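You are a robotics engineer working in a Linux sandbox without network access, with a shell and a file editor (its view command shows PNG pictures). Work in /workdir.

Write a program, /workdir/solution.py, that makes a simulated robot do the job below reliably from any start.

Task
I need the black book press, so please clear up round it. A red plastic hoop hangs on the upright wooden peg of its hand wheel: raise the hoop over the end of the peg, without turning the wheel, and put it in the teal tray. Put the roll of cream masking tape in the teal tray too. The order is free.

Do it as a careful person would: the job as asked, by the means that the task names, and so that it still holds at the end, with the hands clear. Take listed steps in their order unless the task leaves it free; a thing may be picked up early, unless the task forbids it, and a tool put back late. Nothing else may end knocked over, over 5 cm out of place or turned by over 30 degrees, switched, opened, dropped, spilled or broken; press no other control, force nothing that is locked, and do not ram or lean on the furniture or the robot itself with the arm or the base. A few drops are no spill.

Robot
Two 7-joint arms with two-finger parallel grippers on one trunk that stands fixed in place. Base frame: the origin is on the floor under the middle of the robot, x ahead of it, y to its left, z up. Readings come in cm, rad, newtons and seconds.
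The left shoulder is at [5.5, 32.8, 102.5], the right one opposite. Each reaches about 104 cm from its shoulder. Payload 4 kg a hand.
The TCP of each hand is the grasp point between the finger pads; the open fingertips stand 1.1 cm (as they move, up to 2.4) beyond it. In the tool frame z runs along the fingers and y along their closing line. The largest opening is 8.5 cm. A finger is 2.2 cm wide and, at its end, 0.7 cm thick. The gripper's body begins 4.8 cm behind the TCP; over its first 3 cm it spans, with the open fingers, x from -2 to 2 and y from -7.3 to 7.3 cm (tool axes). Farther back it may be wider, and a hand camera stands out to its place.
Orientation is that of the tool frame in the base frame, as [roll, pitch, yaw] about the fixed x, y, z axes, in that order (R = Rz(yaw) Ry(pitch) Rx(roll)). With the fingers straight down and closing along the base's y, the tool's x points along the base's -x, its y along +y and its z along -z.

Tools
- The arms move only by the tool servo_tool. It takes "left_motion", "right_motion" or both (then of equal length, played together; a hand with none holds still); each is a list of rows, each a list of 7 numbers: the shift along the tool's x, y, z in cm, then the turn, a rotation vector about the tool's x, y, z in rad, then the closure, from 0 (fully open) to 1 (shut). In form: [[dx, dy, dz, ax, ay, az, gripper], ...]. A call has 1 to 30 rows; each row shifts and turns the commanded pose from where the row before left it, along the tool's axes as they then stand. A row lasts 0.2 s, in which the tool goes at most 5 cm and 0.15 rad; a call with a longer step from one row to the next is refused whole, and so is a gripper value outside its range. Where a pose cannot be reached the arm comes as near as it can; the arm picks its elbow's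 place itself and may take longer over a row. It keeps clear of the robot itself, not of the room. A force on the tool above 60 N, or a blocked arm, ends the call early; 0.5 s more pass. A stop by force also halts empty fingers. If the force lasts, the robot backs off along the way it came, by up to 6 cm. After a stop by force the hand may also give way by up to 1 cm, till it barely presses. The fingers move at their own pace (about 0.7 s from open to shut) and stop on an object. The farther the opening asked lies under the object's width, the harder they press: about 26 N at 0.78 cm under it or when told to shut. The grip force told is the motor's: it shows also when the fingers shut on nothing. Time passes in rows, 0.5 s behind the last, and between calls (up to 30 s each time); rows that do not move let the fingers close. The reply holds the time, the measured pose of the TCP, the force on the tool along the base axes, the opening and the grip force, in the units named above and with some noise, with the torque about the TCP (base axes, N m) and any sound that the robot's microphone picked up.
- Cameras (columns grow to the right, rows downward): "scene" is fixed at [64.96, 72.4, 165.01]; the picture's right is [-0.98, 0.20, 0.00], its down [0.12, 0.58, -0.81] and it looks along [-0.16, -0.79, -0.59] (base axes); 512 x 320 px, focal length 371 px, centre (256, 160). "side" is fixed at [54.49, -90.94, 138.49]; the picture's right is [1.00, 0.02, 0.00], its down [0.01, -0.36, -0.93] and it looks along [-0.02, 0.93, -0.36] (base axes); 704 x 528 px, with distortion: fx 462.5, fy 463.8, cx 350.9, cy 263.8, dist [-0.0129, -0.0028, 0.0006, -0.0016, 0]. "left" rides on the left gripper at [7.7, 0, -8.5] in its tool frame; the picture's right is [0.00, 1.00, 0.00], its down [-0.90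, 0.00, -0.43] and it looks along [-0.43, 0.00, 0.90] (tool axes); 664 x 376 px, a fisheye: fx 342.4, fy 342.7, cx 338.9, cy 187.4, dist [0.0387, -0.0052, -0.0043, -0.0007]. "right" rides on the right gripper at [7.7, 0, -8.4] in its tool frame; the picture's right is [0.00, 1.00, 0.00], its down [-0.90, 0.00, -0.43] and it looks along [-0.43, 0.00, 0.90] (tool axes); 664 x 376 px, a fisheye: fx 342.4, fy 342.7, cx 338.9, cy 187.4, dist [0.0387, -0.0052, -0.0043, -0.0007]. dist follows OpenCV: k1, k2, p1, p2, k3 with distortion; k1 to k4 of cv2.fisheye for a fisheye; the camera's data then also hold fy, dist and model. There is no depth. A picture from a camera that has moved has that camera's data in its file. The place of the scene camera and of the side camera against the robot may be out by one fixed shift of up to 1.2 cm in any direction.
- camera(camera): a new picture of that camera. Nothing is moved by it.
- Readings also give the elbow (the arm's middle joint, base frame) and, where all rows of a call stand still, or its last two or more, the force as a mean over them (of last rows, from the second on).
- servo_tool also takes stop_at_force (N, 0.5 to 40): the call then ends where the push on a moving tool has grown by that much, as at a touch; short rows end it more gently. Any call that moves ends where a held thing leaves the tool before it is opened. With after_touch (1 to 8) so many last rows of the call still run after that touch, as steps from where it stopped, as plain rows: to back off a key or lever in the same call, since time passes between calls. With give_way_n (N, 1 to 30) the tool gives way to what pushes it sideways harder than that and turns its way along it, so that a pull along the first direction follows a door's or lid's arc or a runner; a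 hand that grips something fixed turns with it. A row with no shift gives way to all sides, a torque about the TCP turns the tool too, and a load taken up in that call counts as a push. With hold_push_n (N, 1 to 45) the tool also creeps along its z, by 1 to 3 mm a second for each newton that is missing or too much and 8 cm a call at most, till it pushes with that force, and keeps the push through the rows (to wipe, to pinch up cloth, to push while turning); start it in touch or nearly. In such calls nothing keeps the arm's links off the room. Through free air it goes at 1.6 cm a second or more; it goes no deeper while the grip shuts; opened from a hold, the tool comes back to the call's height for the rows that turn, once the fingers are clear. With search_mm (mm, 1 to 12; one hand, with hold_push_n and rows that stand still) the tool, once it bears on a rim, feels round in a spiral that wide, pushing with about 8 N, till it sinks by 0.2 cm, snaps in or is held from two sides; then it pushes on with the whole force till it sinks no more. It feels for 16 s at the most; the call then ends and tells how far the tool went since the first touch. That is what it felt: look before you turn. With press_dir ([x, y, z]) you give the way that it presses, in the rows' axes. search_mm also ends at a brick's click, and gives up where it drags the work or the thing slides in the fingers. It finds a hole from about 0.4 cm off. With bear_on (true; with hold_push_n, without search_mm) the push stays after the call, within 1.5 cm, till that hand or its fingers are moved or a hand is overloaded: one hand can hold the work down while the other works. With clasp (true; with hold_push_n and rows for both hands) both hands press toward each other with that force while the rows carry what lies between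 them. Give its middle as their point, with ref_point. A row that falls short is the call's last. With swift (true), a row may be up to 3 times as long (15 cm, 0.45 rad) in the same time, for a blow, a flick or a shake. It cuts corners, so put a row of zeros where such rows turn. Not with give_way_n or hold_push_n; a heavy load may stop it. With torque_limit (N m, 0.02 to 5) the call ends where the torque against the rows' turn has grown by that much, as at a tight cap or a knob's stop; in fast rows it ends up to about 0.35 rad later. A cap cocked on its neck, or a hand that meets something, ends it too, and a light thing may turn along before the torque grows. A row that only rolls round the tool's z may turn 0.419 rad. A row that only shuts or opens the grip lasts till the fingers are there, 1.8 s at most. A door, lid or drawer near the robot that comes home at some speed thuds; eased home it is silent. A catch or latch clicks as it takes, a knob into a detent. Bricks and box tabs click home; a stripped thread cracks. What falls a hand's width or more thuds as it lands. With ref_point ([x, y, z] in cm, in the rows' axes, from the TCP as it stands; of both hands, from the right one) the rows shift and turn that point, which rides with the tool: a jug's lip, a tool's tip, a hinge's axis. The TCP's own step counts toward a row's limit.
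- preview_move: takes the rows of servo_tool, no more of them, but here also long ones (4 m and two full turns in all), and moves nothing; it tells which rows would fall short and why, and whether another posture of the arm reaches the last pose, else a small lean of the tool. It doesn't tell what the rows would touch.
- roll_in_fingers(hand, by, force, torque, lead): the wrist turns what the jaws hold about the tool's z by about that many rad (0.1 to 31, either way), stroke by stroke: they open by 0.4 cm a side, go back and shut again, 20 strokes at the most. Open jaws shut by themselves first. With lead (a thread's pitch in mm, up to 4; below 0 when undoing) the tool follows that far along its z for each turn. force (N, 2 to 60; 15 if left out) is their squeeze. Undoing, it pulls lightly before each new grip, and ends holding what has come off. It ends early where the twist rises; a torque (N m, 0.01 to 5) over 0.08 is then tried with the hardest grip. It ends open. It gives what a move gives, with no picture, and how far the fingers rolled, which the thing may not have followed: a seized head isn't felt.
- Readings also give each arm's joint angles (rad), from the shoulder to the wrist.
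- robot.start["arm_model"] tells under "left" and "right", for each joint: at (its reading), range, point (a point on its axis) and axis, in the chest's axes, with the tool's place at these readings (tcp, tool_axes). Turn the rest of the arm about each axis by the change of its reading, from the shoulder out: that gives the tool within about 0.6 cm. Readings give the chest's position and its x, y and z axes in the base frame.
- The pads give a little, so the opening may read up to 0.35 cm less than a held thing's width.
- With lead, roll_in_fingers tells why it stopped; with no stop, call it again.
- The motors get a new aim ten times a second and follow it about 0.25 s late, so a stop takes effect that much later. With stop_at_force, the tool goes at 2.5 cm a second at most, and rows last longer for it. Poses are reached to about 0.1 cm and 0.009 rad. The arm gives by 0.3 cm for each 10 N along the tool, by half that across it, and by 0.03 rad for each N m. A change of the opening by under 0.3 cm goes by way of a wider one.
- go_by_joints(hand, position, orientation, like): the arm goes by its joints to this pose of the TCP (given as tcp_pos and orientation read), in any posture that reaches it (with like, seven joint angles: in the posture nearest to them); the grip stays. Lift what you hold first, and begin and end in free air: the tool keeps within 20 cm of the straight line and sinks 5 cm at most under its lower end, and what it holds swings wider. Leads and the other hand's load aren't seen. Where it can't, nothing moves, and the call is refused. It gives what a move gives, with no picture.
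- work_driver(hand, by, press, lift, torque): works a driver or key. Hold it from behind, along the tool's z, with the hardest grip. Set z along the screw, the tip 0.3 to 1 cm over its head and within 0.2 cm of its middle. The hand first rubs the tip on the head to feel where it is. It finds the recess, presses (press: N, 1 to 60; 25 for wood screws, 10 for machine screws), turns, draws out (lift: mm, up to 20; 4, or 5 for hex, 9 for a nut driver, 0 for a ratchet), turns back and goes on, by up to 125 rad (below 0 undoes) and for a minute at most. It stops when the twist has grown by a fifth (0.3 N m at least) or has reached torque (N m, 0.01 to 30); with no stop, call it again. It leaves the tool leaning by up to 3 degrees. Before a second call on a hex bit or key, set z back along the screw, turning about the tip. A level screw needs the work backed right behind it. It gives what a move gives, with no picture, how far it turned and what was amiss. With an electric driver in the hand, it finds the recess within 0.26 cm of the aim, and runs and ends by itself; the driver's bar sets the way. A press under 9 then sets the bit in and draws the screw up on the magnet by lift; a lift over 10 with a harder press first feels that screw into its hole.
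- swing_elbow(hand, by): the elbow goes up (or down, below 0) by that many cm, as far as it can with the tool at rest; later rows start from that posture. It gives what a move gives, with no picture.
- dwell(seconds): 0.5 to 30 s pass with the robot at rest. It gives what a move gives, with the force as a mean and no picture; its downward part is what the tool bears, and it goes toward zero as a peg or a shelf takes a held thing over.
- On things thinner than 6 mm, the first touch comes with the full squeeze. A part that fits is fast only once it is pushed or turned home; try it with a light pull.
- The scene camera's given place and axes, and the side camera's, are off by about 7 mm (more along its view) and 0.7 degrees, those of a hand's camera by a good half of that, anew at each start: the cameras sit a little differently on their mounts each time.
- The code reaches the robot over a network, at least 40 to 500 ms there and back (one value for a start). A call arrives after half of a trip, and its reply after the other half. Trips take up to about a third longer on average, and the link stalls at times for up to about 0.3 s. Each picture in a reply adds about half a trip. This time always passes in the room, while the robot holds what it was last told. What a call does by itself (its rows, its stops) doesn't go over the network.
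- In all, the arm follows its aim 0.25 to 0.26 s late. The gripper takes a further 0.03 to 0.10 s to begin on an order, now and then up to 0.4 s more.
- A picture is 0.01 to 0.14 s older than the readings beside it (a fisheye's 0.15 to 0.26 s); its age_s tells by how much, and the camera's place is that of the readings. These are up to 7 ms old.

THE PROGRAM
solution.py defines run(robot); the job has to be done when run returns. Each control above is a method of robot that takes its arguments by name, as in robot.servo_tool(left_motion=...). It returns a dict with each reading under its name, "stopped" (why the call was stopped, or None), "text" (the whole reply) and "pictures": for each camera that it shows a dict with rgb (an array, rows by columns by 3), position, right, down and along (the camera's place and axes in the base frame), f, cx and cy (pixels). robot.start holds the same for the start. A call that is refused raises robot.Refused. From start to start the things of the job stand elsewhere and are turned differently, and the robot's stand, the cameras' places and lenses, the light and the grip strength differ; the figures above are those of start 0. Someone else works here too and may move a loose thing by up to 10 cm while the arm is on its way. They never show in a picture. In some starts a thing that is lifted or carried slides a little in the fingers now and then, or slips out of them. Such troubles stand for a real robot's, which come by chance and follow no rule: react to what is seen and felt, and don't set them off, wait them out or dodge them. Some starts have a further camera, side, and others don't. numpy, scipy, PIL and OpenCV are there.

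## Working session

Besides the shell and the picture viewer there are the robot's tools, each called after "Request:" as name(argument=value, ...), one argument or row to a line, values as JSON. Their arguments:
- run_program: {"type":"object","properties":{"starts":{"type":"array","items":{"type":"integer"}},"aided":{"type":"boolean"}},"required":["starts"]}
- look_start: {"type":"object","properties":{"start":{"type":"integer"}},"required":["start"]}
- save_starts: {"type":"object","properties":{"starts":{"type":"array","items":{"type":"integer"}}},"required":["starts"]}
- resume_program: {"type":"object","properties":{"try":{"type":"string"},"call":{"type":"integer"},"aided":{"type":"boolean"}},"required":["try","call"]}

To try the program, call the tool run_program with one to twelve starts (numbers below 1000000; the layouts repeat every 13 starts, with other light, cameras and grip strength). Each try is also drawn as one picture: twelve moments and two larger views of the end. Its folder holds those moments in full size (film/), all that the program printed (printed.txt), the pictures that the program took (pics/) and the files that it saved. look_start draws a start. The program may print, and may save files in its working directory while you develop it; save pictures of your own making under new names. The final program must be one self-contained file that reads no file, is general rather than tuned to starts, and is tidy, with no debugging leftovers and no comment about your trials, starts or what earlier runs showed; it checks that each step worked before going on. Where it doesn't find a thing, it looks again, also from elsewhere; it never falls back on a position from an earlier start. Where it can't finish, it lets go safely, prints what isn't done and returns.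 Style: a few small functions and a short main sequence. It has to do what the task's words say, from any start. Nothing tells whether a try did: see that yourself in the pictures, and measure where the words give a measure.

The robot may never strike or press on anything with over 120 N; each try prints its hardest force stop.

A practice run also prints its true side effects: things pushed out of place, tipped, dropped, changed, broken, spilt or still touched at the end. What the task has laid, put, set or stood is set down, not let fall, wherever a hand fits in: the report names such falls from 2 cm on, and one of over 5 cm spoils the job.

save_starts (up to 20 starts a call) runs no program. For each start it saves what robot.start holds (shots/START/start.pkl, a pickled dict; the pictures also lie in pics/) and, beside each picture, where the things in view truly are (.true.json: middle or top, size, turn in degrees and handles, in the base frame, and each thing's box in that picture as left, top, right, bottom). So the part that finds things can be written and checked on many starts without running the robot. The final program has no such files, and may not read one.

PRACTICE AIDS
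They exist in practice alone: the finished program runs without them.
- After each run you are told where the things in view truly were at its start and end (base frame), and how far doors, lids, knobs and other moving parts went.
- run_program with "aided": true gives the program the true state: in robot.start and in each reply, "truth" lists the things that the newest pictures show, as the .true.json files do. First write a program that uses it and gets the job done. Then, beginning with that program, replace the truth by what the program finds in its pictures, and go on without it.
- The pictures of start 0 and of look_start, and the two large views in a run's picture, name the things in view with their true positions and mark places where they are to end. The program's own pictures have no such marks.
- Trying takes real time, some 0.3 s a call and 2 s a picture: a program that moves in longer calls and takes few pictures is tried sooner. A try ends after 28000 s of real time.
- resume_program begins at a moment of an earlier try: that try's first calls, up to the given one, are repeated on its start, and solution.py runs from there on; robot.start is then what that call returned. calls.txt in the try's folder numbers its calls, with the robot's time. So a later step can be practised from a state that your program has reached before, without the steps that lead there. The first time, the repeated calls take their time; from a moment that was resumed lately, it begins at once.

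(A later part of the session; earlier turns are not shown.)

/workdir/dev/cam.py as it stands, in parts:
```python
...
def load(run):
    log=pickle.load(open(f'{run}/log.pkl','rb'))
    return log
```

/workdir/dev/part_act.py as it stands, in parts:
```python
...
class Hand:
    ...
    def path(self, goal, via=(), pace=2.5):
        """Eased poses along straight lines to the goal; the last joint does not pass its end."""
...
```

```bash
cd /workdir && ls -la runs/005_start0 runs/005_start0/* | head -80; cat runs/005_start0/printed.txt; cat runs/005_start0/calls.txt
```

```text
-rw-r--r-- 1 agent agent     1313 Jan  1  1970 runs/005_start0/calls.txt
-rw-r--r-- 1 agent agent  1632193 Jan  1  1970 runs/005_start0/film.png
-rw-r--r-- 1 agent agent 16755986 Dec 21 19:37 runs/005_start0/log.pkl
-rw-r--r-- 1 agent agent     4165 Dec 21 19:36 runs/005_start0/printed.txt
-rw-r--r-- 1 agent agent    32375 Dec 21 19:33 runs/005_start0/solution.py

runs/005_start0:
total 18020
drwxr-xr-x  4 agent agent     4096 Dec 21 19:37 .
drwxr-xr-x 12 agent agent     4096 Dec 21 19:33 ..
-rw-r--r--  1 agent agent     1313 Jan  1  1970 calls.txt
drwxr-xr-x  2 agent agent     4096 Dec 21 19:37 film
-rw-r--r--  1 agent agent  1632193 Jan  1  1970 film.png
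-rw-r--r--  1 agent agent 16755986 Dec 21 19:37 log.pkl
drwxr-xr-x  2 agent agent     4096 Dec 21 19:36 pics
-rw-r--r--  1 agent agent     4165 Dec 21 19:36 printed.txt
-rw-r--r--  1 agent agent    32375 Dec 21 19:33 solution.py

runs/005_start0/film:
total 3204
drwxr-xr-x 2 agent agent   4096 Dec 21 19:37 .
drwxr-xr-x 4 agent agent   4096 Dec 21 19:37 ..
-rw-r--r-- 1 agent agent 301009 Jan  1  1970 00_0s.png
-rw-r--r-- 1 agent agent 260308 Jan  1  1970 01_19s.png
-rw-r--r-- 1 agent agent 264729 Jan  1  1970 02_33s.png
-rw-r--r-- 1 agent agent 262749 Jan  1  1970 03_44s.png
-rw-r--r-- 1 agent agent 268699 Jan  1  1970 04_54s.png
-rw-r--r-- 1 agent agent 263808 Jan  1  1970 05_67s.png
-rw-r--r-- 1 agent agent 264636 Jan  1  1970 06_79s.png
-rw-r--r-- 1 agent agent 263838 Jan  1  1970 07_95s.png
-rw-r--r-- 1 agent agent 264317 Jan  1  1970 08_110s.png
-rw-r--r-- 1 agent agent 263865 Jan  1  1970 09_117s.png
-rw-r--r-- 1 agent agent 261002 Jan  1  1970 10_131s.png
-rw-r--r-- 1 agent agent 307653 Jan  1  1970 11_139s.png

runs/005_start0/pics:
total 7752
drwxr-xr-x 2 agent agent   4096 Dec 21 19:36 .
drwxr-xr-x 4 agent agent   4096 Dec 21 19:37 ..
-rw-r--r-- 1 agent agent    269 Jan  1  1970 000_left.json
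-rw-r--r-- 1 agent agent 294327 Jan  1  1970 000_left.png
-rw-r--r-- 1 agent agent    272 Jan  1  1970 000_right.json
-rw-r--r-- 1 agent agent 289742 Jan  1  1970 000_right.png
-rw-r--r-- 1 agent agent    191 Jan  1  1970 000_scene.json
-rw-r--r-- 1 agent agent 241904 Jan  1  1970 000_scene.png
-rw-r--r-- 1 agent agent    276 Jan  1  1970 000_side.json
-rw-r--r-- 1 agent agent 475670 Jan  1  1970 000_side.png
-rw-r--r-- 1 agent agent    265 Jan  1  1970 004_left.json
-rw-r--r-- 1 agent agent 282505 Jan  1  1970 004_left.png
-rw-r--r-- 1 agent agent    270 Jan  1  1970 008_right.json
-rw-r--r-- 1 agent agent 279597 Jan  1  1970 008_right.png
-rw-r--r-- 1 agent agent    270 Jan  1  1970 011_left.json
-rw-r--r-- 1 agent agent 294204 Jan  1  1970 011_left.png
-rw-r--r-- 1 agent agent    275 Jan  1  1970 013_right.json
-rw-r--r-- 1 agent agent 299780 Jan  1  1970 013_right.png
-rw-r--r-- 1 agent agent    269 Jan  1  1970 016_left.json
-rw-r--r-- 1 agent agent 291114 Jan  1  1970 016_left.png
-rw-r--r-- 1 agent agent    272 Jan  1  1970 018_right.json
-rw-r--r-- 1 agent agent 288725 Jan  1  1970 018_right.png
-rw-r--r-- 1 agent agent    276 Jan  1  1970 022_right.json
-rw-r--r-- 1 agent agent 289371 Jan  1  1970 022_right.png
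-rw-r--r-- 1 agent agent    276 Jan  1  1970 032_right.json
-rw-r--r-- 1 agent agent 291442 Jan  1  1970 032_right.png
-rw-r--r-- 1 agent agent    277 Jan  1  1970 035_right.json
-rw-r--r-- 1 agent agent 301871 Jan  1  1970 035_right.png
-rw-r--r-- 1 agent agent    278 Jan  1  1970 037_right.json
-rw-r--r-- 1 agent agent 300191 Jan  1  1970 037_right.png
-rw-r--r-- 1 agent agent    279 Jan  1  1970 039_right.json
-rw-r--r-- 1 agent agent 303714 Jan  1  1970 039_right.png
-rw-r--r-- 1 agent agent    275 Jan  1  1970 047_right.json
-rw-r--r-- 1 agent agent 302195 Jan  1  1970 047_right.png
-rw-r--r-- 1 agent agent    274 Jan  1  1970 051_left.json
-rw-r--r-- 1 agent agent 292885 Jan  1  1970 051_left.png
-rw-r--r-- 1 agent agent    276 Jan  1  1970 053_right.json
-rw-r--r-- 1 agent agent 302127 Jan  1  1970 053_right.png
-rw-r--r-- 1 agent agent    268 Jan  1  1970 056_left.json
-rw-r--r-- 1 agent agent 292127 Jan  1  1970 056_left.png
-rw-r--r-- 1 agent agent    267 Jan  1  1970 058_right.json
-rw-r--r-- 1 agent agent 288919 Jan  1  1970 058_right.png
-rw-r--r-- 1 agent agent    276 Jan  1  1970 063_right.json
[14] survey 4 tray: 1.00 at [ 59.19 -29.01  85.63] tilt 0 err [-0.11 -0.11 -0.32] truetilt 0
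[14] survey 4 hoop: 1.00 at [ 69.74  -2.93 110.77] tilt 38 err [ 0.14  0.07 -0.43] truetilt 39
[14] survey 4 tape roll: 1.00 at [60.2  15.25 86.74] tilt 1 err [ 0.5   0.25 -0.26] truetilt 0
[14] plan 0.1 right tcp [ 66.08  -2.83 109.4 ] z [ 0.62 -0.   -0.78] x [0.02 1.   0.01] places [[57.7, -33.4, 86.6], [60.7, -24.6, 86.6]] front 47.2
[17] hoop: 0.82 at [ 69.8   -3.2  111.07] tilt 39 err [ 0.2  -0.2  -0.13] truetilt 39
[19] creep right to [ 66.17  -3.08 109.65] short 0.11 F [-0.4, -0.7, 0.4] q [ 0.33  0.55 -0.55  1.25  0.88  1.02  0.47] spin -0.65
[21] creep right to [ 66.7   -3.08 110.57] short 0.06 F [0.0, -0.5, -0.7] q [ 0.31  0.56 -0.58  1.21  0.89  1.05  0.49] spin -0.68
[22] creep right to [ 66.76  -3.08 123.27] short 0.14 F [0.7, 0.5, -0.1] q [ 0.4   0.57 -0.59  0.77  0.81  1.39  0.76] spin -0.90
[24] hoop: 0.72 at [ 56.86  -3.13 124.61] tilt 39 err [ 0.16 -0.13 -0.19] truetilt 39
[24]   gap 1.5 tips in ring [ 3.69  0.01 -1.1 ] z [ 0.01  0.01 -1.  ]
[26] tray: 0.61 at [ 59.27 -28.97  85.75] tilt 0 err [-0.03 -0.07 -0.2 ] truetilt 0
[26] hoop: 0.69 at [ 57.88 -33.44  94.41] tilt 1 err [-0.02 -0.04 -0.19] truetilt 2
[26]   gap 1.42 tips in ring [ 3.68  0.   -1.25] z [-0.01  0.   -1.  ]
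[28] tray: 0.67 at [ 59.25 -29.07  85.61] tilt 0 err [-0.05 -0.17 -0.34] truetilt 0
[28] hoop: 0.67 at [ 57.74 -33.37  94.51] tilt 0 err [ 0.04 -0.07 -0.19] truetilt 1
[28]   gap 1.42 tips in ring [ 3.66  0.01 -1.2 ] z [-0.01  0.01 -1.  ]
[30] tray: 0.54 at [ 59.27 -28.96  85.64] tilt 0 err [-0.03 -0.06 -0.31] truetilt 0
[30] hoop: 0.67 at [ 57.66 -33.46  91.31] tilt 0 err [-0.04 -0.06 -0.19] truetilt 1
[30]   gap 1.42 tips in ring [ 3.64  0.01 -1.25] z [-0.02  0.01 -1.  ]
[32] STOPPED stopped in row 8 (right hand): the force on the tool changed by as much as was asked; the commanded pose now lies on the row's line, as far along as the tool got
[32] creep right to [ 56.68 -29.83  88.59] short 0.26 F [-0.8, -0.4, 0.2] q [-0.13  0.65 -0.33  1.51  0.26  1.03  0.01] spin -0.19
[34] creep right to [ 56.74 -29.77  92.84] short 0.03 F [0.2, -0.6, -0.8] q [-0.13  0.6  -0.34  1.45  0.23  1.13  0.02] spin -0.19
[45] survey 4 tray: 1.00 at [ 59.18 -29.    85.64] tilt 0 err [-0.12 -0.1  -0.31] truetilt 0
[45] survey 4 hoop: 1.00 at [ 57.68 -33.43  86.33] tilt 28 err [-0.12 -0.13 -0.67] truetilt 0
[45] survey 4 tape roll: 1.00 at [60.1  15.26 86.57] tilt 2 err [ 0.4   0.26 -0.43] truetilt 0
[45] plan 1.6 right tcp [57.15 13.17 88.45] z [-0.09  0.15 -0.98] x [ 0.49 -0.85 -0.17] places [[60.7, -24.7, 87.0]] front 47.2
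[48] tape roll: 0.97 at [59.72 15.15 86.73] tilt 1 err [ 0.02  0.15 -0.27] truetilt 0
[50] creep right to [56.76 13.06 88.61] short 0.12 F [0.1, -0.3, 0.3] q [ 0.59  1.06 -0.23  0.66  0.03  1.4  -1.75] spin 1.68
[53] tape roll: 0.42 at [59.43 15.3  94.24] tilt 12 err [-0.07  0.3   0.24] truetilt 0
[53]   gap 1.56 tips in ring [ 3.53  0.03 -0.97] z [ 0.03  0.03 -1.  ]
[55] tray: 0.49 at [ 59.36 -28.85  85.58] tilt 0 err [ 0.06  0.05 -0.37] truetilt 0
[55] tape roll: 0.65 at [ 60.65 -24.99  93.86] tilt 7 err [ 0.05  0.01 -0.14] truetilt 9
[55]   gap 1.49 tips in ring [ 3.44 -0.07 -0.77] z [-0.03 -0.07 -1.  ]
[57] tray: 0.62 at [ 59.36 -28.82  85.65] tilt 0 err [ 0.06  0.08 -0.3 ] truetilt 0
[57] tape roll: 0.69 at [ 60.87 -24.59  93.78] tilt 3 err [ 0.07  0.01 -0.22] truetilt 4
[57]   gap 1.49 tips in ring [ 3.5  -0.1  -0.54] z [-0.   -0.1  -0.99]
[59] tray: 0.49 at [ 59.31 -28.8   85.6 ] tilt 0 err [ 0.01  0.1  -0.35] truetilt 0
[59] tape roll: 0.60 at [ 60.73 -24.55  91.31] tilt 4 err [-0.07 -0.05  0.01] truetilt 1
[59]   gap 1.49 tips in ring [ 3.32 -0.05 -0.98] z [-0.05 -0.05 -1.  ]
[61] STOPPED stopped in row 8 (right hand): the force on the tool changed by as much as was asked; the commanded pose now lies on the row's line, as far along as the tool got
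[61] creep right to [ 58.   -26.57  88.6 ] short 0.60 F [-0.5, -0.2, 0.2] q [-0.07  0.65 -0.25  1.47  0.1   1.01 -1.16] spin 1.02
[63] creep right to [ 58.01 -26.89  93.17] short 0.17 F [0.0, 0.1, 0.9] q [-0.07  0.61 -0.25  1.41  0.09  1.12 -1.15] spin 1.03
1 9.3 s go_by_joints
2 10.5 s servo_tool
3 10.6 s camera
4 19.1 s go_by_joints
5 20.3 s servo_tool
6 20.4 s camera
7 25.0 s servo_tool
8 25.1 s camera
9 29.7 s servo_tool
10 29.8 s camera
11 32.8 s servo_tool
12 32.9 s camera
13 35.9 s servo_tool
14 36.0 s camera
15 43.5 s servo_tool
16 47.5 s servo_tool
17 47.6 s camera
18 49.0 s servo_tool
19 51.5 s servo_tool
20 53.0 s servo_tool
21 54.2 s servo_tool
22 60.8 s servo_tool
23 62.8 s servo_tool
24 62.8 s camera
25 67.1 s servo_tool
26 67.2 s camera
27 68.8 s servo_tool
28 68.8 s camera
29 70.7 s servo_tool
30 70.8 s camera
31 72.3 s servo_tool
32 75.2 s servo_tool
33 76.5 s servo_tool
34 79.0 s servo_tool
35 80.4 s servo_tool
36 80.5 s camera
37 83.9 s servo_tool
38 88.5 s servo_tool
39 88.6 s camera
40 91.6 s servo_tool
41 91.7 s camera
42 94.7 s servo_tool
43 94.8 s camera
44 97.8 s servo_tool
45 97.9 s camera
46 104.3 s servo_tool
47 109.9 s servo_tool
48 110.0 s camera
49 111.4 s servo_tool
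50 113.9 s servo_tool
51 115.5 s servo_tool
52 116.9 s servo_tool
53 117.0 s camera
54 121.2 s servo_tool
55 121.3 s camera
56 123.5 s servo_tool
57 123.5 s camera
58 125.3 s servo_tool
59 125.3 s camera
60 127.2 s servo_tool
61 129.6 s servo_tool
62 130.8 s servo_tool
63 133.3 s servo_tool
64 134.7 s servo_tool
65 134.7 s camera
66 138.6 s servo_tool
```

View /workdir/runs/005_start0/film.png

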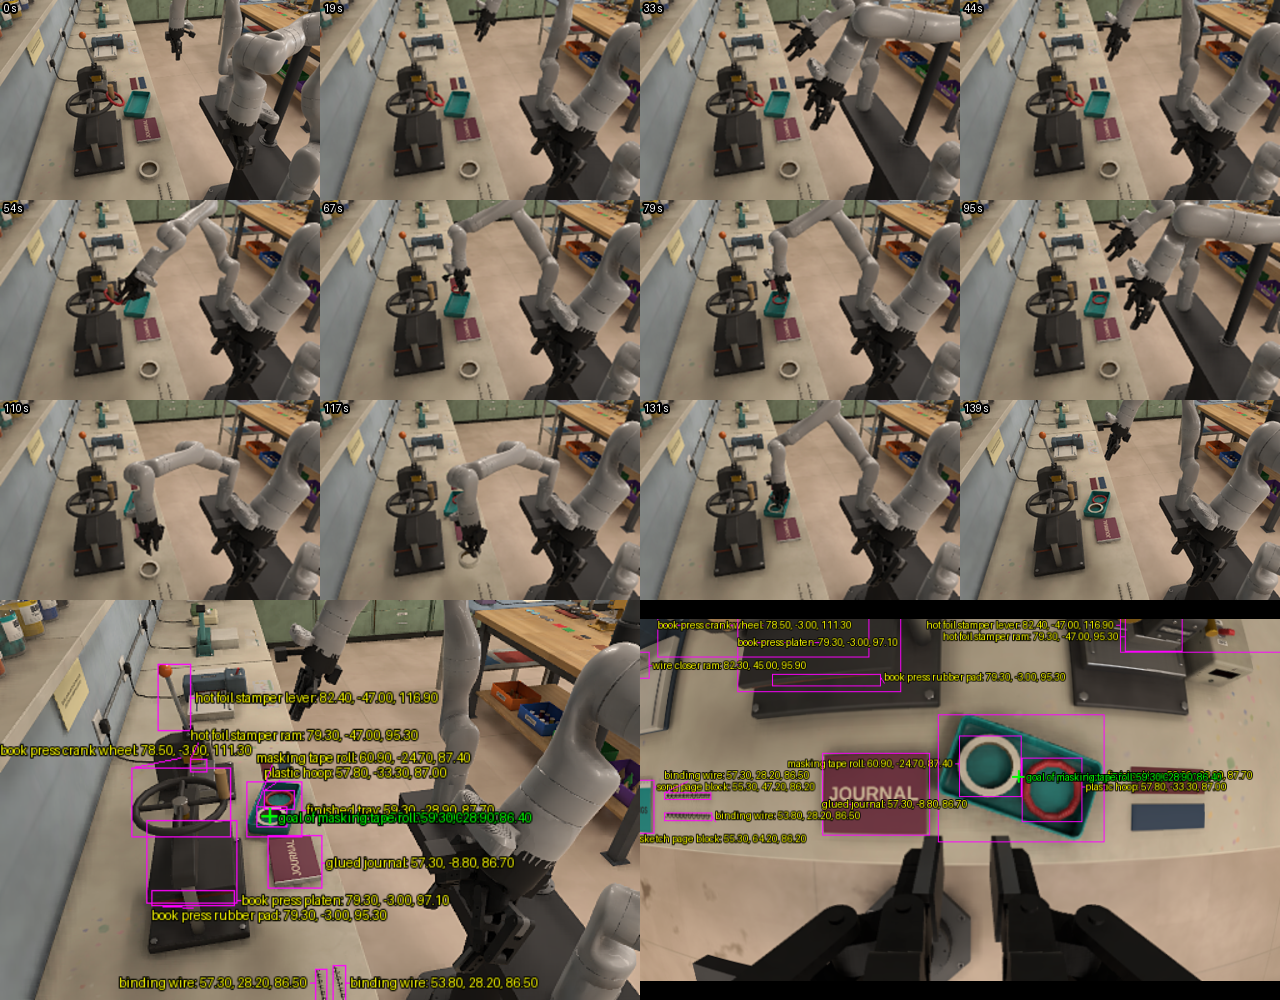

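```bash
cd /workdir && cat dev/mont.py dev/t6.py dev/t7.py; ls runs/005_start0/pics | tail -30; python3 - <<'E'
import pickle,sys
sys.path.insert(0,'dev')
import numpy as np, cv2
L=pickle.load(open('runs/005_start0/log.pkl','rb'))
ims=[]
for i,l in enumerate(L):
    if l['call']=='camera' and i+1 in (17,24,26,30,36,48,53,55,59,65):
        for k,p in l['pictures'].items(): ims.append(p['rgb'])
rows=[np.hstack(ims[i:i+2]) for i in range(0,len(ims),2)]
cv2.imwrite('dev/m1.png',np.vstack(rows)[...,::-1])
for i,l in enumerate(L):
    s=l['state']; print(i+1,l['call'],s['right_finger_gap'],s['right_grasp_force'], l['args'].get('right_motion',[[0]*7])[-1][-1] if l['call']=='servo_tool' else '')
E
```

```text
import sys,numpy as np
from PIL import Image, ImageDraw
def mont(files,out,cols,scale=1.0,labels=None):
    ims=[Image.open(f).convert('RGB') if isinstance(f,str) else Image.fromarray(f) for f in files]
    w=int(max(i.width for i in ims)*scale);h=int(max(i.height for i in ims)*scale)
    rows=(len(ims)+cols-1)//cols
    M=Image.new('RGB',(w*cols,h*rows))
    for k,i in enumerate(ims):
        i=i.resize((int(i.width*scale),int(i.height*scale)),Image.LANCZOS)
        ImageDraw.Draw(i).text((3,3),str(labels[k] if labels else k),fill=(255,255,0))
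        M.paste(i,((k%cols)*w,(k//cols)*h))
    M.save(out)
if __name__=='__main__':
    mont(sys.argv[4:],sys.argv[1],int(sys.argv[2]),float(sys.argv[3]),[a[-30:] for a in sys.argv[4:]])
import sys,time; sys.path.insert(0,'dev')
from part_see import *; from mont import mont; import pickle
np.set_printoptions(suppress=True,precision=2,linewidth=200)
def tool(st,h):
    T=make_pose(st[h+'_tcp_pos'],Rotation.from_euler('xyz',st[h+'_orientation']).as_rotvec()); return T
def calib(pic,st,h):
    v=View(pic);T=tool(st,h); P,sup=fit(v,FINGERS,T,(1.0,.5,.25,.12,.08))
    return v.axes@(T[:3,3]-P[:3,3]),sup
def truth(r):
    T={}
    for t in r['truth']:
        if 'top' in t and 'tray' in t['name']: T['tray']=make_pose([*t['top'][:2],t['top'][2]-.4],[0,0,np.radians(t['yaw'])])
        if 'hoop' in t['name']: T['hoop']=make_pose(t['centre'],[0,-np.radians(t['tilt']),0])
        if 'tape' in t['name']: T['tape roll']=make_pose(t['centre'])
    return T
if __name__=='__main__':
  for s in (0,1,9,12):
    log=pickle.load(open(f'runs/004_start{s}/log.pkl','rb')); T=truth(log[0])
    sh={h:calib(log[k]['pictures'][h],log[k]['state'],h)[0] for h,k in (('left',1),('right',2))}
    V=[View(r['pictures'][h],sh[h]) for r in log[1:] for h in r['pictures']]
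    for k,v in enumerate(V):
        out=[]
        for S in (HOOP,TAPE,TRAY):
            t=time.time(); P,sup=locate(v,S,86)
            out.append(f"{S.name[:4]} {sup:.2f} {(P[:3,3]-T[S.name][:3,3]) if P is not None else ''} {time.time()-t:.1f}s".ljust(40))
        print(s,k,*out)
import sys,time; sys.path.insert(0,'dev')
from t6 import *
exec(open('dev/part_map.py').read())
ims=[]
for run in ['runs/003_start2']+[f'runs/004_start{s}' for s in (0,1,3,4,9,11,12)]:
    log=pickle.load(open(f'{run}/log.pkl','rb'))
    sh={h:calib(log[k]['pictures'][h],log[k]['state'],h)[0] for h,k in (('left',1),('right',2))}
    V=[View(r['pictures'][h],sh[h]) for r in log[1:5] for h in r['pictures']]
    B=map_bench(V,86)
    a,b=[np.nan_to_num(v.sample('rgb',v.project(at_height(CELLS,86)))) for v in V[2:4]]
    im=np.clip(np.where(CELLS[...,1:]>0,a,b)*150,0,255)
    im[B.to_clutter>0]*=[0.7,1.2,0.7]; im[B.to_machine<0]+=[90,0,90]
    ims.append(np.clip(im,0,255).astype(np.uint8)[::-1,::-1])
mont(ims,'dev/m1.png',2,2)
032_right.json
032_right.png
035_right.json
035_right.png
037_right.json
037_right.png
039_right.json
039_right.png
047_right.json
047_right.png
051_left.json
051_left.png
053_right.json
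053_right.png
056_left.json
056_left.png
058_right.json
058_right.png
063_right.json
063_right.png
069_right.json
069_right.png
071_right.json
071_right.png
074_right.json
074_right.png
076_right.json
076_right.png
083_right.json
083_right.png
1 go_by_joints 8.5 0.1 
2 servo_tool 8.5 0.1 0
3 camera 8.5 0.1 
4 go_by_joints 8.5 0.0 
5 servo_tool 8.5 0.1 0.0
6 camera 8.5 0.1 
7 servo_tool 8.5 0.1 0
8 camera 8.5 0.1 
9 servo_tool 8.5 0.1 0.0
10 camera 8.5 0.1 
11 servo_tool 8.5 0.0 0
12 camera 8.5 0.0 
13 servo_tool 8.5 0.1 0.0
14 camera 8.5 0.1 
15 servo_tool 8.5 0.1 0
16 servo_tool 2.61 0.1 0.6941176470588235
17 camera 2.61 0.1 
18 servo_tool 2.61 0.0 0.6941176470588235
19 servo_tool 2.61 0.2 0.6941176470588235
20 servo_tool 1.5 25.9 1.0
21 servo_tool 1.5 26.1 1.0
22 servo_tool 1.5 25.7 1.0
23 servo_tool 1.5 25.8 1.0
24 camera 1.5 25.8 
25 servo_tool 1.42 25.5 1.0
26 camera 1.42 25.5 
27 servo_tool 1.42 25.9 1.0
28 camera 1.42 25.9 
29 servo_tool 1.42 25.7 1.0
30 camera 1.42 25.7 
31 servo_tool 1.42 25.4 1.0
32 servo_tool 1.42 25.6 1.0
33 servo_tool 1.91 0.2 0.7764705882352941
34 servo_tool 1.91 0.0 0.7764705882352941
35 servo_tool 1.91 0.0 0.7764705882352941
36 camera 1.91 0.0 
37 servo_tool 1.91 0.0 0.7764705882352941
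38 servo_tool 1.91 0.0 0
39 camera 1.91 0.0 
40 servo_tool 8.46 0.0 0.0
41 camera 8.46 0.0 
42 servo_tool 8.46 0.1 0
43 camera 8.46 0.1 
44 servo_tool 8.46 0.0 0.0
45 camera 8.46 0.0 
46 servo_tool 8.46 0.0 0
47 servo_tool 2.64 0.0 0.6941176470588235
48 camera 2.64 0.0 
49 servo_tool 2.64 0.0 0.6941176470588235
50 servo_tool 2.64 0.1 0.6941176470588235
51 servo_tool 1.56 26.0 1.0
52 servo_tool 1.56 25.3 1.0
53 camera 1.56 25.3 
54 servo_tool 1.49 25.9 1.0
55 camera 1.49 25.9 
56 servo_tool 1.49 26.4 1.0
57 camera 1.49 26.4 
58 servo_tool 1.49 25.4 1.0
59 camera 1.49 25.4 
60 servo_tool 1.49 25.9 1.0
61 servo_tool 1.49 25.0 1.0
62 servo_tool 1.91 0.1 0.7764705882352941
63 servo_tool 1.91 0.0 0.7764705882352941
64 servo_tool 1.91 0.0 0.7764705882352941
65 camera 1.91 0.0 
66 servo_tool 1.91 0.1 0.7764705882352941
```

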